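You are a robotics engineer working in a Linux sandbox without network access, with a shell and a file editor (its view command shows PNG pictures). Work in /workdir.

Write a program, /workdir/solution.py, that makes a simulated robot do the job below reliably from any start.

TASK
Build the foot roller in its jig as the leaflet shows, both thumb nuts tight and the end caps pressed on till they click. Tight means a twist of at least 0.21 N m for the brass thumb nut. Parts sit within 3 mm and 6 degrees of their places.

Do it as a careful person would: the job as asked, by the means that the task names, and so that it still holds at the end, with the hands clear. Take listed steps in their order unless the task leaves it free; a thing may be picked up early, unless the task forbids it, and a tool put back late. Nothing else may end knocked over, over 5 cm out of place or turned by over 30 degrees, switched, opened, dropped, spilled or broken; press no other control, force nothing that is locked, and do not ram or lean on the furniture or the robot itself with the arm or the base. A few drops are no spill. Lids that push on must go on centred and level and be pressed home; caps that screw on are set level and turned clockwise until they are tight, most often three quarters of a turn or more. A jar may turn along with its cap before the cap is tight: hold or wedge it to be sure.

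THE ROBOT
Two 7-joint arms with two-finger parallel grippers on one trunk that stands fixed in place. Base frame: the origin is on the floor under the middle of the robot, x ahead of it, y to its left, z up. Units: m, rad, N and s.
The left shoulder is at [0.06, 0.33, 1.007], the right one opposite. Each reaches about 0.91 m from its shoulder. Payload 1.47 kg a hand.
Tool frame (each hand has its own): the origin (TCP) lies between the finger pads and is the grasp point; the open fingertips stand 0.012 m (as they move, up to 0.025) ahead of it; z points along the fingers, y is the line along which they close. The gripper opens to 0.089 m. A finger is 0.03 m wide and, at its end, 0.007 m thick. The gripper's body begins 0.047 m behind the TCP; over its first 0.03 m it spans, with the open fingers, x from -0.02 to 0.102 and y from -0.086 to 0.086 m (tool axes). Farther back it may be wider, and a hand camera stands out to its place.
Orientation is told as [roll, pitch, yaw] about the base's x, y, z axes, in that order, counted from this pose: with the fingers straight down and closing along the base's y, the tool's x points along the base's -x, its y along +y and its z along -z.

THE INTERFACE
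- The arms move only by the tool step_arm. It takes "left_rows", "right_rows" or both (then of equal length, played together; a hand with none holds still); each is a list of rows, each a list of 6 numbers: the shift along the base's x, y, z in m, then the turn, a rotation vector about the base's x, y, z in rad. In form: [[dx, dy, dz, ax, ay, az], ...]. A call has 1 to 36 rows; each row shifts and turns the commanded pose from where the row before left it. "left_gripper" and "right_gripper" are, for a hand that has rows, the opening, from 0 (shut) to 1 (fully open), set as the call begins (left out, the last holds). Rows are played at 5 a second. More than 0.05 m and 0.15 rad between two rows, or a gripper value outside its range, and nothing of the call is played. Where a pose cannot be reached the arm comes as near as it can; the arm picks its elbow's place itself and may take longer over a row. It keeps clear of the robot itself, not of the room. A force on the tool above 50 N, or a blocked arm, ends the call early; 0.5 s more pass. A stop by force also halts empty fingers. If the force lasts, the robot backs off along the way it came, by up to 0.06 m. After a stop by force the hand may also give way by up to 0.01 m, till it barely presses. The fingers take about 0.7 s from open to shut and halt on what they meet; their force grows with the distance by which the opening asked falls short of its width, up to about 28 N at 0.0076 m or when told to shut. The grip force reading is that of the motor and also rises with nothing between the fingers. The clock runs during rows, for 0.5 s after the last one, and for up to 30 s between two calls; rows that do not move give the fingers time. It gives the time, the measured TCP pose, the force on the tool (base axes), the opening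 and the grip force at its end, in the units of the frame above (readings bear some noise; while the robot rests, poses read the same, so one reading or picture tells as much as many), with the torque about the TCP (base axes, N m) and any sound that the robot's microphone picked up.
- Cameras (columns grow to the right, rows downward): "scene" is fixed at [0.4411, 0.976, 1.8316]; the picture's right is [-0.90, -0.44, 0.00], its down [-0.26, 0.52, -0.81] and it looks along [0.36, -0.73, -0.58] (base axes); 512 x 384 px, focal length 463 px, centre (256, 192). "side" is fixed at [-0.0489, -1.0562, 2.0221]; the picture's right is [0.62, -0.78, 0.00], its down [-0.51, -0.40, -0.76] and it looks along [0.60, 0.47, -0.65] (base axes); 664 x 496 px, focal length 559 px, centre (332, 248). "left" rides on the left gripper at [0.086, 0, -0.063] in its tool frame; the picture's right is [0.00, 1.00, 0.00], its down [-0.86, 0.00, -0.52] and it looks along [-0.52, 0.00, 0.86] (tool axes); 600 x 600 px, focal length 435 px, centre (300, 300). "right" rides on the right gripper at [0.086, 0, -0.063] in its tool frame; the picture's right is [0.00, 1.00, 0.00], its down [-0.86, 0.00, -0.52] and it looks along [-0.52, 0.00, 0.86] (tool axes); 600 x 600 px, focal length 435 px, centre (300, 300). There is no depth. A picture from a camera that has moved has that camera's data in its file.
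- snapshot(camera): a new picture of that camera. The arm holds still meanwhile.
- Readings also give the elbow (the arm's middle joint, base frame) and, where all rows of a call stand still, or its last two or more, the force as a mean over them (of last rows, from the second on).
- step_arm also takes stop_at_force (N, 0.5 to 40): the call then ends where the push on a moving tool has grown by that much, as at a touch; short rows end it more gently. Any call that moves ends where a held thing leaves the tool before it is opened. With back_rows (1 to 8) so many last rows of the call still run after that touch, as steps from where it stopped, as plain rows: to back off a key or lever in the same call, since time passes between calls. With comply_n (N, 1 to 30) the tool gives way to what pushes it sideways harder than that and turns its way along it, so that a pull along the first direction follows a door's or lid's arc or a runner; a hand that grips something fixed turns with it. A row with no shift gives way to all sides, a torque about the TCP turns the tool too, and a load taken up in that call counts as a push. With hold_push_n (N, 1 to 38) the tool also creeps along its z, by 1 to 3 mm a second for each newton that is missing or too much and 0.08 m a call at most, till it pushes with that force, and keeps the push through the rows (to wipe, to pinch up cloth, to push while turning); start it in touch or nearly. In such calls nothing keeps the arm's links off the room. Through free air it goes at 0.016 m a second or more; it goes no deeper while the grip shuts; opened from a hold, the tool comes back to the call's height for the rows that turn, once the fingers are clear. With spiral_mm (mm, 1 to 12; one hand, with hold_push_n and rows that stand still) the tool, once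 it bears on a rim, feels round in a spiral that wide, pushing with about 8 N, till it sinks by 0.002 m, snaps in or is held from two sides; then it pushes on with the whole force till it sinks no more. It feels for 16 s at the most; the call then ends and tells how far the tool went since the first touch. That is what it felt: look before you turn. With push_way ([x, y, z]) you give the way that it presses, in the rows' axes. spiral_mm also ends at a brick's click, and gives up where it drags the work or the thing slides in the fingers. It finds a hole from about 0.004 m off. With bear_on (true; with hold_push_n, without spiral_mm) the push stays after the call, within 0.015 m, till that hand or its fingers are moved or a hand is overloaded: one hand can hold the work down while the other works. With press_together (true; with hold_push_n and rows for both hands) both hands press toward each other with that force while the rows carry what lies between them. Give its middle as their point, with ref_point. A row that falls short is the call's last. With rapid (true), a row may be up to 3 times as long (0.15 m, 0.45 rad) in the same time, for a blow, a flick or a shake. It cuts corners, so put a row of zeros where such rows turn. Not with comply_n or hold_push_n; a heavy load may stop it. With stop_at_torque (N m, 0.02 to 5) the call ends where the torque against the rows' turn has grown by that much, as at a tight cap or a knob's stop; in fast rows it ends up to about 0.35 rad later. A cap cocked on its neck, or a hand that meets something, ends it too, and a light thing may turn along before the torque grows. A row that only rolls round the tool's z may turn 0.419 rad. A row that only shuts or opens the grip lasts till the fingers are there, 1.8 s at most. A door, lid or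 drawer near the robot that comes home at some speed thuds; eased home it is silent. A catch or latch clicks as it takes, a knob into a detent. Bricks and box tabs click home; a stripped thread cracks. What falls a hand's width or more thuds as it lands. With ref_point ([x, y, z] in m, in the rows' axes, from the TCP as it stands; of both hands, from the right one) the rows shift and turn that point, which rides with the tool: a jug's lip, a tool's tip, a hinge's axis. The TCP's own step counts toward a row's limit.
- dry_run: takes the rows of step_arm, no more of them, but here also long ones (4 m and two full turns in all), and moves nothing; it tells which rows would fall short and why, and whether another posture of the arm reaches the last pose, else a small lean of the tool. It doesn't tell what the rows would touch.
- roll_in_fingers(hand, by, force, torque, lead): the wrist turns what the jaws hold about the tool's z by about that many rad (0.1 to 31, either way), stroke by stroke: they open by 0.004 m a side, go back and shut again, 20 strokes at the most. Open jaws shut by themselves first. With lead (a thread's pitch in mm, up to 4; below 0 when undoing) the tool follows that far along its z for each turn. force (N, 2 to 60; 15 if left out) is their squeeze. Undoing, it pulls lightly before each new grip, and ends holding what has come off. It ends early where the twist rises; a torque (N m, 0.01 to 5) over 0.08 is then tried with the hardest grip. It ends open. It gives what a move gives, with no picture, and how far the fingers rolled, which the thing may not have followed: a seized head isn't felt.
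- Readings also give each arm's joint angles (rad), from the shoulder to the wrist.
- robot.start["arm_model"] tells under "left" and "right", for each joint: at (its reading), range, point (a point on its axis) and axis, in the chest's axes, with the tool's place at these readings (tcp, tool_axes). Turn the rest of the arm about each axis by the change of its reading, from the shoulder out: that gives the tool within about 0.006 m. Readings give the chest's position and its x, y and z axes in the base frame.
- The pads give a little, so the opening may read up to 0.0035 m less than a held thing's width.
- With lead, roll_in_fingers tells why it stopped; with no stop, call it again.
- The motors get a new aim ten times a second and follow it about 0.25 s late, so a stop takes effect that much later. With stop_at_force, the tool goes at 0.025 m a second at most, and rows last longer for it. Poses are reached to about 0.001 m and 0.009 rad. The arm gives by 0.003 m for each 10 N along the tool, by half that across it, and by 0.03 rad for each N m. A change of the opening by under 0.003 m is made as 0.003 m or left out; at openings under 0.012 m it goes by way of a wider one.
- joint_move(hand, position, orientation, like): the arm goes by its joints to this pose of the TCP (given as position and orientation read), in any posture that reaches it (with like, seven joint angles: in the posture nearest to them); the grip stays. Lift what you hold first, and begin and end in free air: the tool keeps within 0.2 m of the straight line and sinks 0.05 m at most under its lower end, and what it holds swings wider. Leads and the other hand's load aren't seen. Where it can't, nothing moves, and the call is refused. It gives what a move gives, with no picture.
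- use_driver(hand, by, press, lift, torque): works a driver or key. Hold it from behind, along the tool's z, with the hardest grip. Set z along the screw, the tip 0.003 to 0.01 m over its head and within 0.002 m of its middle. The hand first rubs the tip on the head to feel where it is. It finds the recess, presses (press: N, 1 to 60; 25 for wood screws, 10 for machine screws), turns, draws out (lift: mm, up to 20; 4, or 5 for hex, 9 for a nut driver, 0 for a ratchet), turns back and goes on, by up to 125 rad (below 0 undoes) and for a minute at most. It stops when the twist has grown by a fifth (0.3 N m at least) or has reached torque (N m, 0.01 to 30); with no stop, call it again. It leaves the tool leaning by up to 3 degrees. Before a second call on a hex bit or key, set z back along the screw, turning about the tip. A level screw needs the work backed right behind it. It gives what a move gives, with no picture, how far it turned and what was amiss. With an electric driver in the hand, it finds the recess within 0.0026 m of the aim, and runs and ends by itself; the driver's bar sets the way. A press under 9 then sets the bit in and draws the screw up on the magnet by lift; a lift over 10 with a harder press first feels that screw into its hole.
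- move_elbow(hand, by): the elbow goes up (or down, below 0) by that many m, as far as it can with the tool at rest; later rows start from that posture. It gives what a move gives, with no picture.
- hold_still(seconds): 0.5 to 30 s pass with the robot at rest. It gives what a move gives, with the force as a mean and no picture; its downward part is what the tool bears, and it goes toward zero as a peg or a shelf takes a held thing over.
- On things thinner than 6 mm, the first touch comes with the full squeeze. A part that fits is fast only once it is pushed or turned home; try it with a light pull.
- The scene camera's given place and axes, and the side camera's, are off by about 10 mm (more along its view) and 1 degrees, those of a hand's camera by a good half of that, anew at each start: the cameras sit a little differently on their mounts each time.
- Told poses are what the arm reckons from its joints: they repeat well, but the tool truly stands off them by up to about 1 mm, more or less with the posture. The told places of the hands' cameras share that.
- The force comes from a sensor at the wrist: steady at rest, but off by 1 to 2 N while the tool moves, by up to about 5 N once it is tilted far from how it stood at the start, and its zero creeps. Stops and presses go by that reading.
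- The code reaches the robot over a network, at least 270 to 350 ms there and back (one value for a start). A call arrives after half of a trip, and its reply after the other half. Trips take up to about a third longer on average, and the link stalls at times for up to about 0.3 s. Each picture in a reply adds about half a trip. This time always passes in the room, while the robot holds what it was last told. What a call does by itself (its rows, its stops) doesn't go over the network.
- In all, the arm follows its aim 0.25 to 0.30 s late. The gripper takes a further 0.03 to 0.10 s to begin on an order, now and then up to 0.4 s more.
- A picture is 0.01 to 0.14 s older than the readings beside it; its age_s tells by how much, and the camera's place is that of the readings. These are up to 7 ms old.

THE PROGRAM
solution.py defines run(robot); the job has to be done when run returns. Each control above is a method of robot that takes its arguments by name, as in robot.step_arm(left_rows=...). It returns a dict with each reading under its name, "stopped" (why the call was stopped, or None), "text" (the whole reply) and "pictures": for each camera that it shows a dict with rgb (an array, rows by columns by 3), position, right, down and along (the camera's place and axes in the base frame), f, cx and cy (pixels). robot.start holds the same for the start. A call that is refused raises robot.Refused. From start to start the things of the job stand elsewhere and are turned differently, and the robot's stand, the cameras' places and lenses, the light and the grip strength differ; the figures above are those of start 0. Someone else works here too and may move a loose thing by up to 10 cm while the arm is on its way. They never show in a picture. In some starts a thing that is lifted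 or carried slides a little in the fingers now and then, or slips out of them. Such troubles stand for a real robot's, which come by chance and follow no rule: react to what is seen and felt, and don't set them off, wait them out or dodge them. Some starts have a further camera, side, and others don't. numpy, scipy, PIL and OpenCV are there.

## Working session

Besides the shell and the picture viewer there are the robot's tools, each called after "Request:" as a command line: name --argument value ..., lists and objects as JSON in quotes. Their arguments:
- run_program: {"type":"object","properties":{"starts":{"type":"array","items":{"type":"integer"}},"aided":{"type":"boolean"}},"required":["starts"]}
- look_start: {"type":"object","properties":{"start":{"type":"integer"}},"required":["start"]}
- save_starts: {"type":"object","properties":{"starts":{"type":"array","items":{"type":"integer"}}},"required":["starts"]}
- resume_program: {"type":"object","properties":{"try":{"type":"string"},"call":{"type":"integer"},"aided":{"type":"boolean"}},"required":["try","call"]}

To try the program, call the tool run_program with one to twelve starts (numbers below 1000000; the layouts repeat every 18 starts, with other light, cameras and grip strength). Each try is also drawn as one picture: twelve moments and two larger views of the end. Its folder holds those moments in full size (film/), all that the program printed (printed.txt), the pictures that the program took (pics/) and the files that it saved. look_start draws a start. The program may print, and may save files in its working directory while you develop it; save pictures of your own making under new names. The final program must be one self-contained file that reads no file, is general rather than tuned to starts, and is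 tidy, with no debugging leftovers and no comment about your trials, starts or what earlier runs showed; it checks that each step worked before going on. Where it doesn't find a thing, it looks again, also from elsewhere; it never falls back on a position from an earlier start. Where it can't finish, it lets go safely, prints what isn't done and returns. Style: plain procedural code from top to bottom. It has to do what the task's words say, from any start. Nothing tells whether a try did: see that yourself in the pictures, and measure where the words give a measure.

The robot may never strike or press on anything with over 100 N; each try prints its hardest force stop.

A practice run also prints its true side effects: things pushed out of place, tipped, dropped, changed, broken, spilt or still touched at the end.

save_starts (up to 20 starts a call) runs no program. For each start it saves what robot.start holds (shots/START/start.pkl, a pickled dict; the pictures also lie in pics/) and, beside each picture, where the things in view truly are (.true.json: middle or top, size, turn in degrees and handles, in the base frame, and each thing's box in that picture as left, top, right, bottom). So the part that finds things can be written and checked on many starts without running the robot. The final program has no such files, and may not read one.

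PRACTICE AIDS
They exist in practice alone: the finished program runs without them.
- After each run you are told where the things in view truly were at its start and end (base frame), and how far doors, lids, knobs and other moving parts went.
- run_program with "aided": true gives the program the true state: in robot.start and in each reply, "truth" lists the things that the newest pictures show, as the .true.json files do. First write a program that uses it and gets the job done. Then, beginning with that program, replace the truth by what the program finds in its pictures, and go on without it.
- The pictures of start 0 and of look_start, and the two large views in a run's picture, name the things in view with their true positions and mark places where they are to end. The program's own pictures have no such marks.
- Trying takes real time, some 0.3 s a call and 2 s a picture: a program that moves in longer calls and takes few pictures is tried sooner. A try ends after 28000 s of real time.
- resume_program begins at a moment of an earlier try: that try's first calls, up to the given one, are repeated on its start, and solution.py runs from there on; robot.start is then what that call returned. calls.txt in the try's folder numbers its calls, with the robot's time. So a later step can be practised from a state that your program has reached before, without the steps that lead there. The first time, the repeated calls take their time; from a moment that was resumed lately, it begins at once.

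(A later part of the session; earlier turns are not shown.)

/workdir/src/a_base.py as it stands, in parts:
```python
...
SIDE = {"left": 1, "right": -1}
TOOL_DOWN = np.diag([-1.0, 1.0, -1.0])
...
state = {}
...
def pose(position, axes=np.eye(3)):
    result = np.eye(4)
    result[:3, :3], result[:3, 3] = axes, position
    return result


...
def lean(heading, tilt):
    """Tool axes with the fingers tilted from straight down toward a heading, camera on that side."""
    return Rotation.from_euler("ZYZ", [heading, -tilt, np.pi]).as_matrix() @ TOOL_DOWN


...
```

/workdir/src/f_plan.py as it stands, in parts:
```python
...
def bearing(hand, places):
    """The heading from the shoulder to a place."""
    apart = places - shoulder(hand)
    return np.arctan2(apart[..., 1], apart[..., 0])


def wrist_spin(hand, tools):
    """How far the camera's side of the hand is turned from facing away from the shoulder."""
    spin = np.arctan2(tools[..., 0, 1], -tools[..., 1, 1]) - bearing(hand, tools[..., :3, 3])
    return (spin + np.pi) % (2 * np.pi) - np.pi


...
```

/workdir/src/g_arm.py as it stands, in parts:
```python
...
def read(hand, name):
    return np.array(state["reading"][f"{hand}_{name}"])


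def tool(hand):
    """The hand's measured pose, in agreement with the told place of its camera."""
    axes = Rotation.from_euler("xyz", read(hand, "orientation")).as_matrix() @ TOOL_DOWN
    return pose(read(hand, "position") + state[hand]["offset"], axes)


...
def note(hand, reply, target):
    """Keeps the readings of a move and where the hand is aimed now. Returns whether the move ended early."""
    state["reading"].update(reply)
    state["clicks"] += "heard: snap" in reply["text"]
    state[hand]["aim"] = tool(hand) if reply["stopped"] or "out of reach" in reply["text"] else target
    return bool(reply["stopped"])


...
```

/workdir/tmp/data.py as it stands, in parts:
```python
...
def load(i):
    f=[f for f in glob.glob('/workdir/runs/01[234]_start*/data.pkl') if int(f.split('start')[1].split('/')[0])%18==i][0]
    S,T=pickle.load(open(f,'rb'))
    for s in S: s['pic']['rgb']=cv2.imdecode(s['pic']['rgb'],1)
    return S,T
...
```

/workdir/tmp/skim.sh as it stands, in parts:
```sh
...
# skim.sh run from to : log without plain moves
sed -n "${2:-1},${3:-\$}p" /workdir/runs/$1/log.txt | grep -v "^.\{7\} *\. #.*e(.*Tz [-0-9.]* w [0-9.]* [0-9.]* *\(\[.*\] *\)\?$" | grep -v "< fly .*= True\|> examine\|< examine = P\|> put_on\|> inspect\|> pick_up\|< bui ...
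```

View /workdir/start0/pics/000_scene.png

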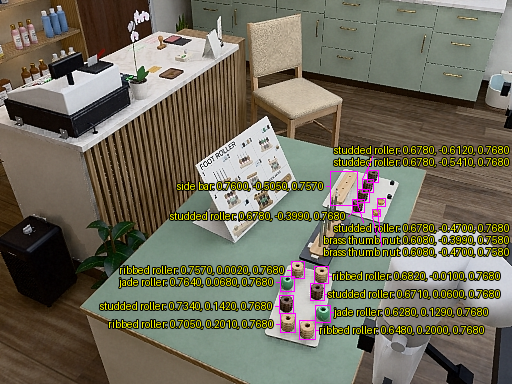

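```bash
cd /workdir && sed -n 672,778p runs/016_start70/log.txt | sed 's/|x [-0-9. ]*)/)/g; s/cpu [0-9.]*//; s/  */ /g' | cut -c1-200
```

```text
 734.0 > build_in ribbed 3 0.863
 734.0 > bring ribbed 3 0.863 0
 734.0 > examine ribbed P(0.5511 0.2612 0.7680|z 0.00 0.00 1.00) P(0.6303 -0.2187 0.8953|z 0.00 0.00 1.00)
 734.0 < plan_move ribbed P(0.5511 0.2612 0.7680|z 0.00 0.00 1.00) = (left,P(-0.0092 0.0000 0.0171|z 0.64 -0.00 -0.76),None) 
 738.8 . #363 r joint 0 0.4199 -0.5600 1.0999 e(-0.1 -0.0 -0.1) F [1.1, -0.2, 1.0] Tz 0.01 w 0.0485 0.0 [-1.4 -0.6 0.5 2.3 0.8 1.1 -1.2] 
 738.8 < fly right P(0.4200 -0.5600 1.1000|z 0.52 0.00 -0.86) = True 
 740.3 . #364 l joint 0 0.4756 0.3724 0.9952 e(-0.3 -0.3 0.2) F [1.2, -0.9, 0.0] Tz 0.08 w 0.0479 0.1 [-1. -0.7 0.8 2.6 1. 0.8 -1. ] 
 740.3 < fly left P(0.4759 0.3727 0.9950|z 0.51 -0.07 -0.86) = True 
 744.9 . #366 l joint 0 0.4481 0.1744 0.9950 e(-0.0 -0.2 0.0) F [1.1, -1.1, -0.1] Tz 0.08 w 0.0479 0.0 [ 1.5 -0.9 -0.9 2.6 -1.1 1. 1.1] 
 744.9 < fly left P(0.4481 0.1747 0.9950|z 0.51 -0.07 -0.86) = True 
 744.9 < fit_loose_part ribbed P(0.5513 0.2618 0.7680|z 0.00 0.00 1.00) = (P(0.5509 0.2603 0.7680|z -0.00 0.00 1.00),0.9505) 
 744.9 < examine = P(0.5509 0.2603 0.7680|z -0.00 0.00 1.00)
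 744.9 < plan_move ribbed P(0.5509 0.2603 0.7680|z -0.00 0.00 1.00) = (left,P(-0.0092 0.0000 0.0171|z 0.64 -0.00 -0.76),None) 
 744.9 > pick_up left ribbed P(0.5509 0.2603 0.7680|z -0.00 0.00 1.00) P(-0.0092 0.0000 0.0171|z 0.64 -0.00 -0.76)
 747.4 . #368 l step_ 1 g0.0560 0.4484 0.1751 0.9954 e(0.1 0.1 0.1) F [1.2, -1.1, -0.1] Tz 0.09 w 0.0559 0.2 
 751.2 . #369 l joint 0 0.5473 0.2609 0.9931 e(0.4 0.3 0.1) F [1.1, -1.2, 0.2] Tz 0.14 w 0.0559 0.0 [-0.9 -0.6 1.1 2.5 1.2 0.4 -0.8] 
 754.2 . #370 l step_ 8 0.5469 0.2601 0.8368 e(-0.0 -0.5 -0.2) F [1.2, -1.0, -0.3] Tz 0.1 w 0.0559 0.0 
 754.2 < fly left P(0.5469 0.2606 0.8370|z 0.64 -0.05 -0.76) = True 
 754.2 measure ribbed v82 d [ 0. -0.08 -0. ] rot [ 0. -0. -0.] score 0.99 P(0.5509 0.2602 0.7680|z -0.00 0.00 1.00)
 756.1 . #372 l step_ 2 0.5474 0.2613 0.8355 e(0.4 0.8 0.4) F [1.2, -1.2, -0.2] Tz 0.12 w 0.0559 0.1 
 759.6 . #373 l step_ 13 0.5470 0.2609 0.7865 e(0.0 0.4 -0.6) F [1.2, -1.0, -0.2] Tz 0.11 w 0.0559 0.1 
 761.7 . #374 l step_ 1 g0.0000 0.5470 0.2609 0.7868 e(0.0 0.4 -0.3) F [1.4, -0.9, -0.1] Tz 0.11 w 0.0396 24.0 
 761.7 TRUE ribbed roller [0.552, 0.261, 0.768] tilt 0 in tool [-0.0083 -0.0007 0.0178]
 761.7 measure ribbed v83 d [-0.08 0.17 -0. ] rot [ 0. -0. -0.] score 0.97 P(0.5507 0.2606 0.7680|z 0.00 0.00 1.00)
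 761.7 < pick_up = P(-0.0092 -0.0002 0.0170|z 0.64 0.00 -0.76)
 761.7 > put_on left ribbed P(-0.0092 -0.0002 0.0170|z 0.64 0.00 -0.76) 3 0.863
 761.7 > inspect left ribbed P(-0.0092 -0.0002 0.0170|z 0.64 0.00 -0.76) P(0.6274 -0.2161 0.9142|z 0.46 -0.46 -0.76)
 769.9 . #377 l step_ 31 0.5712 -0.1597 0.9713 e(0.4 -0.3 -0.2) F [1.3, -1.4, -0.1] Tz 0.03 w 0.0396 23.7 
 769.9 < carry left ribbed = True 
 769.9 TRUE ribbed roller [0.575, -0.161, 0.952] tilt 0 in tool [-0.0089 -0.0013 0.0173]
 769.9 < measure_rods {v84} (0,1,2,3) = True P(0.6289 -0.1494 -0.0009|z 0.00 0.00 1.00) 1.5688 
 769.9 measure ribbed v84 d [-0. 0. -0.] rot [0. 0. 0.] score 0.84 P(0.5739 -0.1615 0.9521|z -0.00 0.00 1.00)
 769.9 measure ribbed v84 d [ 0.01 0.01 -0.01] rot [0. 0.008 0. ] score 0.84 P(0.5739 -0.1615 0.9521|z -0.01 0.01 1.00)
 769.9 < inspect = P(-0.0092 -0.0002 0.0170|z 0.64 0.00 -0.76)
 769.9 > feel_down left ribbed P(0.6259 -0.2158 0.9130|z 0.46 -0.46 -0.76) ((0,0,0),(0.0012,0,0),(0.0006,0.001039,0),(-0.0006,0.001039,0))
 771.6 . #379 l step_ 6 0.5789 -0.1678 0.9707 e(-47.0 47.9 16.2) F [1.5, -1.0, -0.4] Tz -0.03 w 0.0396 23.6 || left hand out of reach, approached as far as the arm can: row 1 (row 1: the arm is stretc
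 778.8 . #380 l step_ 31 0.5793 -0.1673 0.9091 e(0.4 0.5 -0.9) F [1.4, -1.0, -0.1] Tz -0.01 w 0.0396 24.1 
 778.8 < feel_down = True
 780.1 . #381 l step_ 1 g0.0480 0.5793 -0.1673 0.9094 e(0.4 0.5 -0.6) F [1.4, -1.1, 0.4] Tz 0.0 w 0.0476 0.2 || heard: thud
 780.1 < put_on = True
 780.1 < bring = left
 780.1 > is_in_place left ribbed 3 0.863
 781.8 . #382 l step_ 5 0.5782 -0.1668 0.9747 e(-0.7 1.0 -18.4) F [1.3, -1.1, 0.1] Tz 0.01 w 0.0476 0.0 || left hand out of reach, approached as far as the arm can: row 4 (row 4: the arm is stretched;
 788.2 . #383 l joint 0 0.4591 -0.2187 0.9950 e(0.4 -0.3 0.0) F [1.1, -1.0, 0.0] Tz 0.14 w 0.0476 0.1 [ 1.5 0.5 -0.4 1.6 -0.7 0.8 1.5] 
 788.2 < fly left P(0.4588 -0.2184 0.9950|z 0.72 0.00 -0.70) = True 
 790.2 . #385 l joint 0 0.4189 -0.2180 0.9948 e(0.1 0.5 -0.2) F [1.0, -1.2, -0.6] Tz 0.14 w 0.0476 0.1 [ 1.7 0.5 -0.6 1.6 -0.6 0.9 1.5] 
 790.2 < fly left P(0.4188 -0.2184 0.9950|z 0.72 0.00 -0.70) = True 
 790.2 < is_in_place = False
 792.4 . #387 r step_ 1 g0.0890 0.4197 -0.5602 1.1000 e(-0.3 -0.2 0.0) F [1.0, -0.1, 0.7] Tz 0.0 w 0.0884 0.0 
 796.9 . #388 l joint 0 0.4197 0.5602 1.1002 e(-0.3 0.2 0.2) F [1.2, -0.9, 0.1] Tz 0.09 w 0.0476 0.1 [-1.4 -0.6 0.5 2.3 0.7 1.1 -1.1] 
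 796.9 < fly left P(0.4200 0.5600 1.1000|z 0.52 0.00 -0.86) = True 
 799.1 . #389 r joint 0 0.5703 -0.5498 1.0795 e(0.3 0.2 -0.5) F [1.1, 0.2, 1.0] Tz -0.01 w 0.0884 0.1 [-0.5 -0.1 0.1 2. 0.4 0.8 -0.7] 
 799.1 < fly right P(0.5700 -0.5500 1.0800|z 0.52 0.00 -0.86) = True 
 801.5 . #391 r joint 0 0.5702 -0.3497 1.0800 e(0.2 0.3 -0.0) F [1.6, 0.4, 0.6] Tz -0.05 w 0.0884 0.1 [-0.7 -0.3 0.6 2.2 0.4 0.7 -0.3] 
 801.5 < fly right P(0.5700 -0.3500 1.0800|z 0.52 0.00 -0.86) = True 
 804.5 . #393 r joint 0 0.5707 -0.1497 1.0804 e(0.7 0.3 0.4) F [0.9, -0.1, 1.3] Tz 0.01 w 0.0884 0.2 [ 0.5 -0.1 -0.1 2.1 -0.3 0.7 0.6] 
 804.5 < fly right P(0.5700 -0.1500 1.0800|z 0.52 0.00 -0.86) = True 
 804.5 < search ribbed 1 = True ['P(0.5195 -0.1735 0.768'] TRUE [('ribb', [0.518, -0.174, 0.759], 180), ('ribb', [0.631, -0.219, 0.787], 0), ('ribb', [0.631, -0.08, 0.863], 0), ('ribb', [0.63, -0.08, 
 804.5 > bring ribbed 3 0.863 1
 804.5 > examine ribbed P(0.5195 -0.1735 0.7680|z 0.00 0.00 1.00) P(0.6288 -0.2184 0.8941|z 0.00 0.00 1.00)
 804.5 < plan_move ribbed P(0.5195 -0.1735 0.7680|z 0.00 0.00 1.00) = (left,P(-0.0092 0.0000 0.0171|z 0.64 -0.00 -0.76),None) 
 809.0 . #395 r joint 0 0.4199 -0.5602 1.1000 e(-0.1 -0.2 0.0) F [1.1, 0.3, 0.7] Tz -0.03 w 0.0884 0.0 [-1.4 -0.6 0.5 2.3 0.8 1.1 -1.2] 
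 809.0 < fly right P(0.4200 -0.5600 1.1000|z 0.52 0.00 -0.86) = True 
 812.6 . #396 l joint 0 0.5328 -0.0398 0.9948 e(0.1 -0.2 -0.2) F [1.3, -0.8, 0.0] Tz -0.01 w 0.0476 0.0 [ 0.8 0.1 -0.2 2.1 0.3 0.5 -0.4] 
 812.6 < fly left P(0.5327 -0.0396 0.9950|z 0.35 -0.38 -0.86) = True 
 815.3 . #398 l joint 0 0.4003 -0.1748 0.9953 e(0.3 -0.4 0.3) F [1.0, -0.8, -0.1] Tz 0.0 w 0.0476 0.0 [ 0.8 0.1 0.2 2. -0.3 0.5 0.3] 
 815.3 < fly left P(0.4000 -0.1744 0.9950|z 0.35 -0.38 -0.86) = True 
 815.3 < fit_loose_part ribbed P(0.5151 -0.1755 0.7680|z 0.00 0.00 1.00) = (P(0.5165 -0.1742 0.7590|z -0.00 -0.00 1.00),0.9531) 
 815.3 < examine = P(0.5165 -0.1742 0.7590|z -0.00 -0.00 1.00)
 815.3 < plan_move ribbed P(0.5165 -0.1742 0.7590|z -0.00 -0.00 1.00) = (left,P(-0.0092 0.0000 0.0171|z 0.64 -0.00 -0.76),None) 
 815.3 > pick_up left ribbed P(0.5165 -0.1742 0.7590|z -0.00 -0.00 1.00) P(-0.0092 0.0000 0.0171|z 0.64 -0.00 -0.76)
 817.9 . #400 l step_ 1 g0.0560 0.4003 -0.1744 0.9947 e(0.4 -0.1 0.2) F [1.3, -0.7, -0.1] Tz -0.02 w 0.0556 0.2 
 820.1 . #401 l joint 0 0.5127 -0.1724 0.9933 e(-0.9 -0.9 0.3) F [1.6, -1.0, -0.2] Tz -0.01 w 0.0556 0.1 [ 0.5 0.3 0.4 1.9 -0.6 0.3 0.5] 
 823.4 . #402 l step_ 8 0.5136 -0.1714 0.8280 e(-0.0 0.1 0.0) F [1.5, -0.9, 0.2] Tz -0.01 w 0.0556 0.1 
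 823.4 < fly left P(0.5136 -0.1715 0.8280|z 0.48 -0.43 -0.76) = True 
 823.4 measure ribbed v92 d [-0.06 0.76 0.01] rot [-0. -0. -0.] score 0.98 P(0.5165 -0.1734 0.7590|z -0.00 0.00 1.00)
 825.3 . #404 l step_ 2 0.5138 -0.1707 0.8259 e(0.2 0.0 -0.1) F [1.4, -0.8, 0.1] Tz -0.01 w 0.0556 0.0 
 828.8 . #405 l step_ 13 0.5135 -0.1710 0.7780 e(-0.1 -0.3 -0.0) F [1.7, -0.8, 0.1] Tz -0.03 w 0.0556 0.0 
 830.4 . #406 l step_ 1 g0.0000 0.5135 -0.1711 0.7781 e(-0.1 -0.4 0.1) F [1.5, -1.0, -0.1] Tz 0.0 w 0.0399 24.2 
 830.4 TRUE ribbed roller [0.518, -0.174, 0.759] tilt 180 in tool [-0.009 -0.0011 0.0175]
 830.4 measure ribbed v93 d [-0.18 0.42 0. ] rot [-0. -0. -0.] score 0.97 P(0.5168 -0.1741 0.7590|z -0.00 -0.00 1.00)
 830.4 < pick_up = P(-0.0096 -0.0002 0.0170|z 0.64 0.00 -0.76)
 830.4 > put_on left ribbed P(-0.0096 -0.0002 0.0170|z 0.64 0.00 -0.76) 3 0.863
 830.4 > inspect left ribbed P(-0.0096 -0.0002 0.0170|z 0.64 0.00 -0.76) P(0.6261 -0.2160 0.9133|z 0.46 -0.46 -0.76)
 834.7 . #409 l step_ 12 0.5702 -0.1597 0.9715 e(0.6 -0.2 0.0) F [1.4, -1.1, -0.1] Tz 0.0 w 0.0399 24.1 
 834.7 < carry left ribbed = True 
 834.7 TRUE ribbed roller [0.574, -0.162, 0.952] tilt 180 in tool [-0.0085 -0.001 0.0176]
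 834.7 < measure_rods {v94} (0,1,2,3) = True P(0.6288 -0.1491 -0.0010|z 0.00 0.00 1.00) 1.5687 
 834.7 measure ribbed v94 d [0. 0. 0.] rot [ 0. -0. 0.] score 0.85 P(0.5725 -0.1616 0.9518|z -0.00 0.00 1.00)
 834.7 measure ribbed v94 d [0.03 0.01 0.15] rot [0. 0.006 0. ] score 0.84 P(0.5726 -0.1617 0.9517|z -0.01 0.01 1.00)
 834.7 < inspect = P(-0.0096 -0.0002 0.0170|z 0.64 0.00 -0.76)
 834.7 > feel_down left ribbed P(0.6260 -0.2157 0.9132|z 0.46 -0.46 -0.76) ((0,0,0),(0.0012,0,0),(0.0006,0.001039,0),(-0.0006,0.001039,0))
 837.5 . #411 l step_ 6 0.6263 -0.2157 0.9542 e(0.4 -0.0 -0.5) F [1.6, -1.1, -0.1] Tz -0.02 w 0.0399 24.6 
 842.7 . #412 l step_ 23 0.6262 -0.2161 0.9194 e(0.3 -0.4 9.2) F [1.4, -0.9, -0.5] Tz 0.01 w 0.0399 24.1 STOP in row 21 (left hand): force
 844.5 . #413 l step_ 3 0.6269 -0.2156 0.9235 e(-0.2 0.1 1.1) F [1.8, -0.9, -0.1] Tz -0.04 w 0.0399 23.1 
 846.4 . #414 l step_ 7 0.6267 -0.2158 0.9196 e(-0.4 -0.1 9.4) F [1.2, -0.8, -0.2] Tz 0.0 w 0.0399 24.1 STOP in row 5 (left hand): force
 847.9 . #415 l step_ 3 0.6264 -0.2147 0.9229 e(-0.1 -0.0 0.3) F [1.5, -1.1, -0.1] Tz -0.01 w 0.0399 23.9 
 850.2 . #416 l step_ 7 0.6267 -0.2151 0.9103 e(0.2 -0.4 0.1) F [1.4, -0.7, -0.2] Tz -0.03 w 0.0399 24.1 
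 850.2 < feel_down = True
 851.6 . #417 l step_ 1 g0.0480 0.6266 -0.2152 0.9106 e(0.1 -0.5 0.4) F [1.5, -0.8, 0.2] Tz -0.03 w 0.0479 0.1 
 851.6 < put_on = True
 851.6 < bring = left
 851.6 > is_in_place left ribbed 3 0.863
 853.5 . #418 l step_ 5 0.6266 -0.2149 0.9932 e(0.1 -0.2 0.2) F [1.6, -0.8, 0.0] Tz -0.04 w 0.0479 0.0 
 856.0 . #419 l joint 0 0.4591 -0.2178 0.9954 e(0.5 0.3 0.4) F [1.5, -0.8, -0.2] Tz 0.1 w 0.0479 0.0 [ 1.4 0.5 -0.4 1.6 -0.7 0.9 1.5] 
 856.0 < fly left P(0.4586 -0.2181 0.9950|z 0.72 0.00 -0.70) = True 
 856.0 < is_in_place = True
```

```bash
cd /workdir
for r in runs/015_* runs/016_*; do grep -n "held thing left" $r/log.txt | while IFS=: read n rest; do echo "== $r $n"; sed -n "$((n-8)),$((n))p" $r/log.txt | grep "pick_up\|TRUE\|held thing\|> inspect\|> lay" | sed 's/|x [-0-9. ]*)/)/g; s/  */ /g' | cut -c1-190 | grep -v "< pick_up"; sed -n "$((n+1)),$((n+60))p" $r/log.txt | grep -m1 "< search" | sed 's/  */ /g'| cut -c1-330; done; done
```

```text
== runs/015_start4 370
 419.7 > inspect left jade P(-0.0091 0.0000 0.0176|z 0.52 -0.00 -0.85) P(0.5773 -0.2215 0.9135|z 0.26 -0.45 -0.85)
 425.7 . l joint 0 0.5367 0.0776 1.0520 F [-2.9, -4.6, -0.7] Tz 0.29 w 0.0 18.5 [ 1.3 -0.2 -0.8 2.2 -0.3 0.6 0.2] STOP stopped (left hand): the held thing left the tool; the commanded pose i
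== runs/016_start59 1161
1432.7 > lay_down right nut P(0.0101 -0.0001 0.0209|z -0.61 -0.00 -0.80) P(0.6179 -0.2691 0.7615|z -0.59 0.00 0.81)
1439.4 . #701 r step_ 27 0.6077 -0.2689 0.8022 e(-0.4 -1.0 -0.3) F [0.8, -0.1, -0.1] Tz -0.04 w 0.0 22.5 STOP in row 27 (right hand): the held thing left the tool
1452.1 < search nut 1 = True ['P(0.6510 -0.2970 0.758'] TRUE [('bras', [0.729, 0.069, 0.91], 0), ('bras', [0.651, -0.297, 0.758], 180)]
== runs/016_start60 101
 105.0 TRUE studded roller [0.628, -0.198, 0.768] tilt 0 in tool [-0.0077 -0.0007 0.0178]
 105.0 > inspect left studded P(-0.0083 -0.0000 0.0174|z 0.52 0.00 -0.85) P(0.6775 0.0256 0.9144|z 0.26 -0.45 -0.85)
 108.1 . #56 l step_ 24 0.6272 -0.1614 0.8954 e(-10.2 -256.3 -76.4) F [-0.1, -0.1, 0.1] Tz 0.0 w 0.0 22.7 STOP in row 6 (left hand): the held thing left the tool
 121.6 < search studded 6 = True ['P(0.6106 -0.2305 0.768', 'P(0.5978 0.2668 0.7680', 'P(0.6300 -0.2695 0.768', 'P(0.6303 -0.3405 0.768', 'P(0.6735 0.3400 0.7680', 'P(0.6825 -0.4345 0.768'] TRUE [('stud', [0.674, 0.339, 0.768], 0), ('stud', [0.628, -0.341, 0.768], 0), ('stud', [0.61, -0.23, 0.768], 90), ('stud', [0.681, -0.434, 
== runs/016_start60 838
 874.5 TRUE brass thumb nut [0.558, -0.198, 0.759] tilt 1 in tool [-0.002 0.0003 0.0273]
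 874.5 > inspect left nut P(-0.0048 0.0005 0.0271|z 0.75 0.00 -0.66) P(0.6660 0.0787 0.9381|z 0.65 -0.38 -0.66)
 878.0 . #445 l step_ 25 0.5718 -0.0577 0.7984 e(-25.0 -176.4 -172.2) F [-0.1, 0.5, 0.0] Tz -0.02 w 0.0 23.1 STOP in row 9 (left hand): the held thing left the tool
 895.4 < search nut 2 = True ['P(0.5790 -0.1195 0.758', 'P(0.5600 -0.2705 0.758'] TRUE [('bras', [0.577, -0.12, 0.749], 0), ('bras', [0.558, -0.27, 0.758], 0)]
== runs/016_start62 51
 57.1 TRUE ribbed roller [0.743, 0.085, 0.768] tilt 0 in tool [-0.01 -0.0013 0.0171]
 57.1 > inspect right ribbed P(-0.0099 0.0001 0.0170|z 0.64 -0.00 -0.76) P(0.7285 -0.0348 0.9162|z 0.46 0.46 -0.76)
 60.2 . #32 r step_ 19 0.7403 0.0821 0.8870 e(68.4 173.5 -84.5) F [0.8, -0.3, -0.6] Tz 0.04 w 0.0 18.1 STOP in row 5 (right hand): the held thing left the tool
 84.8 < search ribbed 4 = True ['P(0.6460 0.0935 0.7680', 'P(0.6535 0.3065 0.7680', 'P(0.7281 0.3038 0.7680', 'P(0.8077 0.0635 0.7680'] TRUE [('ribb', [0.652, 0.307, 0.768], 0), ('ribb', [0.645, 0.094, 0.768], 0), ('ribb', [0.728, 0.305, 0.768], 0), ('ribb', [0.811, 0.067, 0.759], 90)]
== runs/016_start68 375
 378.8 TRUE jade roller [0.532, 0.281, 0.768] tilt 0 in tool [-0.0071 -0.0007 0.0176]
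 378.8 > inspect left jade P(-0.0084 -0.0000 0.0169|z 0.52 0.00 -0.85) P(0.5778 -0.1207 0.9134|z 0.26 -0.45 -0.85)
 382.7 . #191 l step_ 26 0.5330 0.1192 0.8367 e(-4.7 170.6 -135.1) F [-0.8, 1.0, 0.5] Tz 0.01 w 0.0 22.0 STOP in row 11 (left hand): the held thing left the tool
 410.5 < search jade 1 = True ['P(0.5275 0.1605 0.7680'] TRUE [('jade', [0.529, 0.162, 0.768], 0), ('jade', [0.581, -0.077, 0.825], 0)]
```

```bash
cd /workdir && for r in runs/016_*; do for n in $(grep -n "> tighten" $r/log.txt | cut -d: -f1); do echo -n "$r: "; sed -n "$((n+8)),$((n+23))p" $r/log.txt | grep "step_" | sed 's/.*step_ \([0-9]*\) \(g[0-9.]*\)\?.*Tz \([-0-9.]*\) w.*/\1\2:\3/' | sed 's/g0.0000/C/; s/g0.0360/O/' | tr '\n' ' '; echo; done; done; ls runs/016_start70 | grep -v "^p[0-9]"
```

```text
runs/016_start55: 1O:-0.16 11:-0.14 1C:-0.13 11:-0.15 1O:-0.14 11:-0.12 1C:-0.11 11:-0.13 1O:-0.14 11:-0.14 1C:-0.13 11:-0.12 1O:-0.14 11:-0.13 1C:-0.12 11:-0.1 
runs/016_start55: 1O:-0.19 11:-0.08 1C:-0.1 11:-0.18 1O:-0.2 11:-0.1 1C:-0.08 11:-0.19 1O:-0.19 11:-0.12 1C:-0.1 11:-0.18 1O:-0.2 11:-0.11 1C:-0.11 11:-0.18 
runs/016_start57: 1O:0.0 11:0.0 1C:0.03 11:0.01 1O:0.0 11:-0.02 1C:0.02 11:-0.01 1O:0.0 11:-0.02 1C:0.0 11:0.0 1O:0.0 11:-0.01 1C:0.01 11:-0.01 
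runs/016_start57: 1O:-0.01 11:-0.04 1C:-0.03 11:0.01 1O:0.0 11:-0.03 1C:-0.03 11:0.02 1O:0.01 11:-0.02 1C:0.0 11:0.04 1O:0.0 11:-0.02 1C:-0.01 11:0.02 
runs/016_start59: 1O:-0.03 11:-0.07 1C:-0.03 11:-0.03 1O:-0.01 11:-0.05 1C:-0.02 11:-0.04 1O:-0.04 11:-0.03 1C:-0.04 11:-0.01 1O:-0.02 11:-0.03 1C:-0.02 11:-0.03 
runs/016_start60: 1O:0.01 11:0.14 1C:0.14 11:0.04 1O:0.03 11:0.14 1C:0.16 11:0.01 1O:0.02 11:0.14 1C:0.14 11:-0.02 1O:-0.02 11:0.17 1C:0.15 11:0.06 
runs/016_start60: 1O:-0.04 11:-0.05 1C:-0.07 11:-0.03 1O:-0.04 11:-0.06 1C:-0.03 11:-0.04 1O:-0.03 11:-0.05 1C:-0.06 11:-0.03 1O:-0.02 11:-0.08 1C:-0.06 11:0.0 
runs/016_start65: 1O:0.23 11:0.1 1C:0.15 11:0.25 1O:0.25 11:0.12 1C:0.12 11:0.23 1O:0.24 11:0.13 1C:0.14 11:0.29 1O:0.32 8:0.15 1:0.12 
runs/016_start69: 1O:0.0 11:-0.02 1C:0.0 11:0.0 1O:0.03 11:-0.04 1C:-0.05 11:0.02 1O:0.01 11:-0.05 1C:-0.06 11:0.0 1O:0.02 11:-0.02 1C:-0.02 11:0.05 
runs/016_start69: 1O:0.04 11:0.0 1C:0.0 11:0.04 1O:0.03 11:-0.02 1C:-0.02 11:0.01 1O:0.05 11:0.0 1C:0.02 11:0.02 1O:0.0 11:-0.03 1C:-0.02 11:0.03 
runs/016_start71: 1O:-0.08 11:-0.05 1C:-0.06 11:-0.08 1O:-0.08 11:-0.08 1C:-0.06 11:-0.05 1O:-0.07 11:-0.07 1C:-0.07 11:-0.08 1O:-0.09 11:-0.05 1C:-0.06 11:-0.08 
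runs/016_start71: 1O:0.04 11:-0.03 1C:-0.03 11:0.01 1O:-0.02 11:-0.06 1C:-0.04 11:0.04 1O:0.02 11:-0.05 1C:-0.05 11:0.01 1O:0.02 11:-0.04 1C:-0.05 11:0.02 
calls.txt
film
film.png
log.txt
pics
printed.txt
rec.pkl
solution.py
```

```bash
cd /workdir && grep -h -B1 -A2 "REFUSED" runs/016_*/log.txt | sed 's/|x [-0-9. ]*)/)/g; s/  */ /g' | cut -c1-330 | head -30; echo; grep -h "out of reach" runs/016_*/log.txt | sed 's/.*|| //' | sed 's/row [0-9]*/row N/g; s/[0-9]\.[0-9]*/X/g' | cut -c1-200 | sort | uniq -c | sort -rn | head; grep -h "dry_run" runs/016_*/log.txt | sed 's/  */ /g' | cut -c1-250 | head -12
```

```text
 691.2 . #340 r step_ 5 0.6776 -0.2210 0.9937 e(0.1 0.7 0.7) F [-0.2, 0.1, 0.0] Tz -0.01 w 0.0481 0.0 
 691.2 !! REFUSED joint_move it found no way there; nothing moved
 694.5 . #341 r step_ 10 0.5113 -0.2180 0.9947 e(0.6 0.7 -0.3) F [-0.1, 0.1, 0.1] Tz 0.01 w 0.0481 0.0 
 694.5 < fly right P(0.5108 -0.2187 0.9950|z 0.72 0.00 -0.70) = True cpu 0.0
--
 467.8 . #234 r step_ 10 0.6166 -0.2138 0.9937 e(0.3 0.3 0.1) F [0.6, -0.2, 0.0] Tz -0.07 w 0.04 27.9 
 467.8 !! REFUSED joint_move it found no way there; nothing moved
 471.9 . #235 r step_ 15 0.6108 -0.1345 0.9894 e(-0.1 -0.5 0.4) F [0.6, 0.1, 0.1] Tz 0.18 w 0.04 27.4 
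 473.2 . #236 r step_ 2 0.6106 -0.1348 0.9683 e(-0.3 -0.8 0.8) F [0.7, 0.6, 0.4] Tz 0.13 w 0.04 28.2 
--
 502.3 . #253 r step_ 3 0.6684 -0.0791 0.9895 e(-0.4 0.4 0.5) F [0.4, 0.2, 0.0] Tz 0.15 w 0.04 27.6 
 502.3 !! REFUSED joint_move it found no way there; nothing moved
 504.5 . #254 r step_ 5 0.6113 -0.1354 0.9900 e(-0.3 -0.4 1.0) F [0.6, 0.1, 0.1] Tz 0.2 w 0.04 28.0 
 505.7 . #255 r step_ 2 0.6116 -0.1357 0.9684 e(0.0 -0.7 0.9) F [0.2, 0.4, -0.2] Tz 0.1 w 0.04 28.0 
--
 364.0 . #187 l step_ 10 0.7892 0.2091 0.9932 e(-0.2 0.2 -0.1) F [-0.3, 0.0, 0.0] Tz 0.0 w 0.0402 25.2 
 364.0 !! REFUSED joint_move it found no way there; nothing moved
 367.4 . #188 l step_ 21 0.7680 0.0724 1.0121 e(22.0 168.2 -24.9) F [0.0, 0.3, 0.2] Tz -0.01 w 0.0402 25.1 || left hand out of reach, approached as far as the arm can: row 10 (row 10: the arm is stretched; short by 0.016 m and 0.122 rad)
 367.4 < fly left P(0.7460 -0.0958 1.0155|z 0.22 -0.84 -0.50) = False cpu 0.0
--
 448.6 . #225 l step_ 4 0.7161 -0.0505 0.9607 e(0.3 -0.2 -64.6) F [-0.2, -0.1, 0.0] Tz 0.0 w 0.0378 24.0 || left hand out of reach, approached as far as the arm can: row 1 (row 1: joint 7 at its end (1 is at the shoulder); short by 0.022 m and 0.0 rad)
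 448.6 !! REFUSED joint_move it found no way there; nothing moved
 450.2 . #226 l step_ 5 0.7161 -0.0505 0.9606 e(-62.6 -33.3 -66.6) F [-0.2, 0.1, 0.0] Tz -0.02 w 0.0378 24.8 || left hand out of reach, approached as far as the arm can: row 1 (row 1: joint 7 at its end (1 is at the shoulder); short by 0.024 m and 0.087 rad)
 450.2 < fly left P(0.7787 -0.0173 1.0057|z 0.79 0.21 -0.58) = False cpu 0.0
--
 452.0 . #228 l step_ 4 0.7148 -0.0506 0.9918 e(-1.3 -0.1 -33.3) F [-0.7, 0.2, -0.1] Tz -0.03 w 0.0378 24.1 || left hand out of reach, approached as far as the arm can: row 2 (row 2: joint 7 at its end (1 is at the shoulder); short by 0.012 m and 0.0 rad)
 452.0 !! REFUSED joint_move it found no way there; nothing moved
 453.6 . #229 l step_ 27 0.7157 -0.0502 0.9912 e(-72.3 -258.9 -1.7) F [-0.4, 0.1, -0.3] Tz -0.03 w 0.0378 24.0 || left hand out of reach, approached as far as the arm can: row 1 (row 1: joint 7 at its end (1 is at the shoulder); short by 0.01 m and 0.122 rad)
 453.6 < fly left P(0.7880 0.2087 0.7936|z 0.65 -0.13 -0.75) = False cpu 0.0
--

     12 left hand out of reach, approached as far as the arm can: row N (row N: joint 7 at its end (1 is at the shoulder); short by X m and X rad)
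      3 left hand out of reach, approached as far as the arm can: row N (row N: the arm is stretched; short by X m and X rad)
      2 left hand out of reach, approached as far as the arm can: row N (row N: joint 1 at its end (1 is at the shoulder); short by X m and X rad)
 450.2 !! dry_run left hand would fall short: row 2, 3, 4, 5, 6, 7, 8, 9, 10, 11, 12, 13, 14, 15, 16, 17, 18, 19, 20, 21, 22, 23, 24, 25, 26, 27, 28, 29 (row 2: joint 7 at its end (1 is at the shoulder); short by 0.01 m and 0.122 rad; another posture
```

```bash
cd /workdir && python - <<'E'
import pickle,numpy as np,glob
f=sorted(glob.glob('shots/*/start.pkl'))[0]; s=pickle.load(open(f,'rb')); m=s['arm_model']
for h in m:
    print(h,{k:(v if k in('tcp','tool_axes') else None) for k,v in m[h].items()} if isinstance(m[h],dict) else type(m[h]))
print(m['right'])
E
cat tmp/t5.py; python tmp/t5.py 016 2>&1 | tail -20 | cut -c1-200
```

```text
left {'at': None, 'range': None, 'point': None, 'axis': None, 'slides': None, 'tcp': [0.4168, 0.5123, 0.1301], 'tool_axes': [[-1.0, 0.0, 0.0005], [0.0, 1.0, -0.0003], [-0.0005, -0.0003, -1.0]]}
right {'at': None, 'range': None, 'point': None, 'axis': None, 'slides': None, 'tcp': [0.2675, -0.6727, 0.0819], 'tool_axes': [[-1.0, -0.0008, -0.0001], [-0.0008, 1.0, 0.001], [0.0001, 0.001, -1.0]]}
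{'at': [-0.65712, -0.27646, -0.31346, 1.96158, -0.0843, 1.44478, 2.19196], 'range': [[-3.05433, 3.05433], [-2.02458, 2.05949], [-3.05433, 3.05433], [-0.05236, 3.15905], [-3.05433, 3.05433], [-1.65806, 3.10669], [-3.05433, 3.05433]], 'point': [[0.06, -0.33, 0.0], [0.06, -0.33, 0.0], [-0.0033, -0.2812, 0.2819], [0.0249, -0.3233, 0.2955], [0.2232, -0.6112, 0.3288], [0.2232, -0.6112, 0.3288], [0.2675, -0.6728, 0.2317]], 'axis': [[0.0, 0.0, 1.0], [0.6109, 0.7917, 0.0], [-0.216, 0.1667, 0.9621], [0.816, 0.572, 0.0841], [0.5781, -0.8061, -0.1265], [0.8127, 0.5827, 0.0007], [0.0001, 0.001, -1.0]], 'slides': [False, False, False, False, False, False, False], 'tcp': [0.2675, -0.6727, 0.0819], 'tool_axes': [[-1.0, -0.0008, -0.0001], [-0.0008, 1.0, 0.001], [0.0001, 0.001, -1.0]]}
import re,glob,sys,numpy as np
for f in sorted(glob.glob('/workdir/runs/%s_*/log.txt'%sys.argv[1])):
    L=open(f).read().split('\n'); out=[]; ref=None; n=0
    for i,l in enumerate(L):
        if '> pick_up' in l: ref=None
        m=re.search(r'TRUE (\w+).* tilt (\d+) in tool \[(.*)\]',l)
        if m:
            p=np.array(m[3].split(),float)*1e3
            if ref is None: ref=p; n+=1
            else:
                if np.linalg.norm(p-ref)>1.9 or 2<int(m[2])<178: out.append('%s@%s d%s tilt %s'%(m[1],l[:6].strip(),(p-ref).round(0),m[2]))
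                ref=p
        if 'left the tool' in l: out.append('OUT@'+l[:6].strip())
    print(f.split('/')[3],n,'; '.join(out))
016_start55 17 ribbed@469.0 d[-1.  2. -1.] tilt 0; side@721.9 d[ 0.  0. -1.] tilt 3; brass@1437.4 d[104. 363. 143.] tilt 0
016_start57 17 jade@416.9 d[-1.  0.  1.] tilt 8; brass@1420.8 d[ 85. 401. 130.] tilt 0
016_start58 12 
016_start59 22 brass@1106.1 d[ 0.  0. -0.] tilt 37; brass@1137.0 d[ 0. -0. -0.] tilt 14; brass@1228.6 d[-0.  0.  1.] tilt 35; brass@1259.5 d[ 0. -0. -1.] tilt 10; brass@1352.8 d[-0. -0.  0.] tilt 32; 
016_start60 22 OUT@108.1; studded@230.6 d[-1. -0.  2.] tilt 0; studded@622.7 d[-2. -2.  1.] tilt 0; side@831.3 d[-2. -1.  6.] tilt 0; OUT@878.0; brass@1337.7 d[ 0. -0.  0.] tilt 16; black@1652.3 d[0. 
016_start62 7 OUT@60.2; studded@231.0 d[ 2.  1. -1.] tilt 0; studded@411.8 d[-8. -1.  5.] tilt 176
016_start64 13 jade@323.6 d[ 1.  1. -1.] tilt 173
016_start65 14 studded@116.9 d[3. 1. 0.] tilt 1; studded@170.8 d[ 2.  1. -0.] tilt 1; ribbed@228.0 d[-8. -0. 12.] tilt 0; studded@416.3 d[-3.  0. -1.] tilt 0; side@670.6 d[ 1. -0. -0.] tilt 5
016_start68 8 OUT@382.7
016_start69 17 brass@1421.2 d[  7. 405.  84.] tilt 0
016_start70 13 studded@473.8 d[ 2.  1. -1.] tilt 0; studded@701.1 d[ 1.  1. -1.] tilt 0
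016_start71 17 brass@1402.2 d[ 18. 404.  91.] tilt 0
```

```bash
cd /workdir && cp solution.py tmp/sol_rev2_dev.py && cat src/a_base.py src/b_cam.py src/c_col.py src/f_plan.py src/g_arm.py > solution.py && cat >> solution.py <<'E'

def J(h): return np.round(read(h,"joint angles"),1).tolist()
def jm(h,T,like):
    a=dict(hand=h,position=T[:3,3].tolist(),orientation=Rotation.from_matrix(T[:3,:3]@TOOL_DOWN).as_euler("xyz").tolist())
    if like is not None: a['like']=[float(x) for x in like]
    t=state['reading']['time_s']
    try: note(h,state['robot'].joint_move(**a),T); return "%s %.0fs"%(J(h),state['reading']['time_s']-t)
    except state['robot'].Refused as e: return "REF "+str(e)[:18]
def canon(h,T): return [-SIDE[h]*bearing(h,T[:3,3]),.3,0,1.3,0,.8,SIDE[h]*wrist_spin(h,T)]
def run(robot):
    state.update(robot=robot,reading=dict(robot.start),clicks=0)
    for h in SIDE: state[h]=dict(offset=np.zeros(3),failed=[]); state[h]['aim']=tool(h)
    h='left'
    def P(x,y,z,tilt,aside=0): return pose([x,y,z],lean(bearing(h,np.array([x,y,z]))+aside,tilt))
    print(jm('right',pose([.42,-.56,1.1],lean(0,.54)),[0,.3,0,1.3,0,.8,0]))
    for tilt in (.9,1.1,1.3,1.5):
        N=P(.62,.33,1.15,tilt); print('N',tilt,jm(h,N,canon(h,N)))
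    print(robot.dry_run(left_rows=[[0,0,.01,0,0,0]]))
    N=P(.62,.33,1.15,1.3)
    for (x,y,tilt) in ((.57,-.1,.55),(.57,-.1,.7),(.6,0,1.12),(.5,.3,.4),(.6,.1,.85)):
        for s in (1,-1):
            T=P(x,y,1.03,tilt); fl=canon(h,N); fl[4:]=[2.7*s,-.1,-2.7*s]
            a=jm(h,N,fl); fl=canon(h,T); fl[4:]=[2.7*s,-.8,-2.7*s]
            b=jm(h,T,fl); print((x,y,tilt,s),'flipN',a,'| flipT',b)
            c=jm(h,T,canon(h,T)); print('    direct',c)
            if 'REF' in c:
                d=jm(h,N,canon(h,N)); print('    N',d)
                if 'REF' in d: print('    N any',jm(h,N,read(h,'joint angles')),'| N',jm(h,N,canon(h,N)))
                print('    T',jm(h,T,canon(h,T)))
E
```

```text
(no output)
```

Request:
run_program --starts '[0]' --aided true

```text
start 0: the program ran to its end; ended at 123 s after 36 calls; force stops 0; side effects: none; picture: runs/017_start0/film.png
truly, at the start (base frame, m): ribbed roller middle [0.648, 0.2, 0.768], turned -81.0 degrees; studded roller middle [0.734, 0.142, 0.768], turned -81.0 degrees; studded roller middle [0.678, -0.541, 0.768], turned -90.0 degrees; ribbed roller middle [0.682, -0.01, 0.768], turned -81.0 degrees; studded roller middle [0.678, -0.399, 0.768], turned -90.0 degrees; jade roller middle [0.628, 0.129, 0.768], turned -135.0 degrees; jade roller middle [0.764, 0.068, 0.768], turned -168.0 degrees; studded roller middle [0.678, -0.612, 0.768], turned -90.0 degrees; ribbed roller middle [0.705, 0.201, 0.768], turned 94.0 degrees; studded roller middle [0.678, -0.47, 0.768], turned -90.0 degrees; studded roller middle [0.671, 0.06, 0.768], turned -81.0 degrees; ribbed roller middle [0.757, 0.002, 0.768], turned -81.0 degrees; side bar middle [0.76, -0.505, 0.757], turned -90.0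 degrees; brass thumb nut middle [0.608, -0.399, 0.758], turned 90.0 degrees; black end cap middle [0.587, -0.522, 0.757], turned 134.0 degrees; brass thumb nut middle [0.608, -0.47, 0.758], turned 90.0 degrees
truly, at the end (base frame, m): ribbed roller middle [0.648, 0.2, 0.768], turned -81.0 degrees; studded roller middle [0.734, 0.142, 0.768], turned -81.0 degrees; studded roller middle [0.678, -0.541, 0.768], turned -90.0 degrees; ribbed roller middle [0.682, -0.01, 0.768], turned -81.0 degrees; studded roller middle [0.678, -0.399, 0.768], turned -90.0 degrees; jade roller middle [0.628, 0.129, 0.768], turned -135.0 degrees; jade roller middle [0.764, 0.068, 0.768], turned -168.0 degrees; studded roller middle [0.678, -0.612, 0.768], turned -90.0 degrees; ribbed roller middle [0.705, 0.201, 0.768], turned 94.0 degrees; studded roller middle [0.678, -0.47, 0.768], turned -90.0 degrees; studded roller middle [0.671, 0.06, 0.768], turned -81.0 degrees; ribbed roller middle [0.757, 0.002, 0.768], turned -81.0 degrees; side bar middle [0.76, -0.505, 0.757], turned -90.0 degrees; brass thumb nut middle [0.608, -0.399, 0.758], turned 90.0 degrees; black end cap middle [0.587, -0.522, 0.757], turned 134.0 degrees; brass thumb nut middle [0.608, -0.47, 0.758], turned 90.0 degrees
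yaw': -81.0, 'tilt': 0, 'foot_top_z': [0.749, 0.787]}, {'name': 'ribbed roller', 'centre': [0.757, 0.002, 0.768], 'size': [0.04, 0.038, 0.038], 'yaw': -81.0, 'tilt': 0, 'foot_top_z': [0.749, 0.787]}, {'name': 'side bar', 'centre': [0.76, -0.505, 0.757], 'size': [0.215, 0.05, 0.016], 'yaw': -90.0, 'tilt': 0, 'foot_top_z': [0.749, 0.765]}, {'name': 'brass thumb nut', 'centre': [0.608, -0.399, 0.758], 'size': [0.028, 0.027, 0.019], 'yaw': 90.0, 'tilt': 0, 'foot_top_z': [0.749, 0.768]}, {'name': 'black end cap', 'centre': [0.587, -0.522, 0.757], 'size': [0.018, 0.018, 0.016], 'yaw': 134.0, 'tilt': 0, 'foot_top_z': [0.749, 0.764]}, {'name': 'brass thumb nut', 'centre': [0.608, -0.47, 0.758], 'size': [0.028, 0.027, 0.019], 'yaw': 90.0, 'tilt': 0, 'foot_top_z': [0.749, 0.768]}], 'pictures': {}}
(0.57, -0.1, 0.55, 1) flipN [-0.8, -0.3, 0.8, 2.1, 2.4, 0.1, -2.2] 4s | flipT [-1.5, -0.6, 2.0, 1.7, 0.8, 0.8, -0.5] 3s
    direct [0.7, 0.3, 0.0, 1.7, -0.0, 0.6, 0.0] 4s
(0.57, -0.1, 0.55, -1) flipN [0.7, -0.3, -0.7, 2.1, -2.5, 0.0, 2.4] 4s | flipT [-0.2, 0.5, 1.1, 1.7, -0.7, 0.7, 0.4] 3s
    direct [0.7, 0.3, 0.0, 1.7, -0.0, 0.6, 0.0] 2s
(0.57, -0.1, 0.7, 1) flipN [-0.8, -0.3, 0.8, 2.1, 2.4, 0.1, -2.2] 4s | flipT [0.5, 0.7, 0.5, 1.0, 2.6, -0.9, -2.9] 2s
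    direct [0.2, 0.3, 0.5, 1.9, -0.3, 0.3, 0.2] 5s
(0.57, -0.1, 0.7, -1) flipN [0.7, -0.3, -0.7, 2.1, -2.6, 0.1, 2.4] 4s | flipT [0.9, 0.7, -0.4, 1.0, -2.7, -0.8, 2.9] 2s
    direct [0.2, 0.3, 0.6, 1.9, -0.3, 0.4, 0.2] 4s
(0.6, 0, 1.12, 1) flipN [-0.8, -0.3, 0.8, 2.1, 2.4, 0.1, -2.2] 4s | flipT [1.4, 0.2, -0.8, 1.9, 2.6, 0.1, -2.4] 4s
    direct [0.4, 0.2, 0.1, 2.3, 0.1, -0.4, -0.1] 4s
(0.6, 0, 1.12, -1) flipN [0.6, -0.3, -0.7, 2.1, -2.5, 0.0, 2.4] 4s | flipT [-0.2, 0.2, 0.7, 1.9, -2.6, 0.0, 2.5] 3s
    direct [0.6, 0.2, -0.0, 2.3, -0.0, -0.4, 0.0] 4s
(0.5, 0.3, 0.4, 1) flipN [-0.8, -0.3, 0.8, 2.1, 2.4, 0.1, -2.2] 4s | flipT [-0.7, 0.1, 0.8, 1.8, 3.1, -0.9, -3.1] 2s
    direct [0.9, -0.6, -0.7, 2.4, -0.5, 0.9, 0.4] 6s
(0.5, 0.3, 0.4, -1) flipN [0.7, -0.3, -0.7, 2.1, -2.6, 0.1, 2.4] 3s | flipT [1.4, -0.9, -1.0, 2.3, -1.0, 1.2, 0.7] 3s
    direct [0.9, -0.6, -0.7, 2.4, -0.5, 0.9, 0.4] 2s
(0.6, 0.1, 0.85, 1) flipN [-0.8, -0.3, 0.8, 2.1, 2.4, 0.1, -2.2] 4s | flipT [-0.2, 0.2, 0.8, 1.8, 2.6, -0.4, -2.6] 2s
    direct [0.1, -0.0, 0.3, 2.3, 0.1, 0.0, -0.0] 4s
(0.6, 0.1, 0.85, -1) flipN [0.7, -0.3, -0.7, 2.1, -2.6, 0.0, 2.4] 4s | flipT [0.8, 0.2, -0.6, 1.7, -2.7, -0.4, 2.8] 2s
    direct [0.5, -0.0, -0.1, 2.3, -0.0, 0.0, 0.0] 4s
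```

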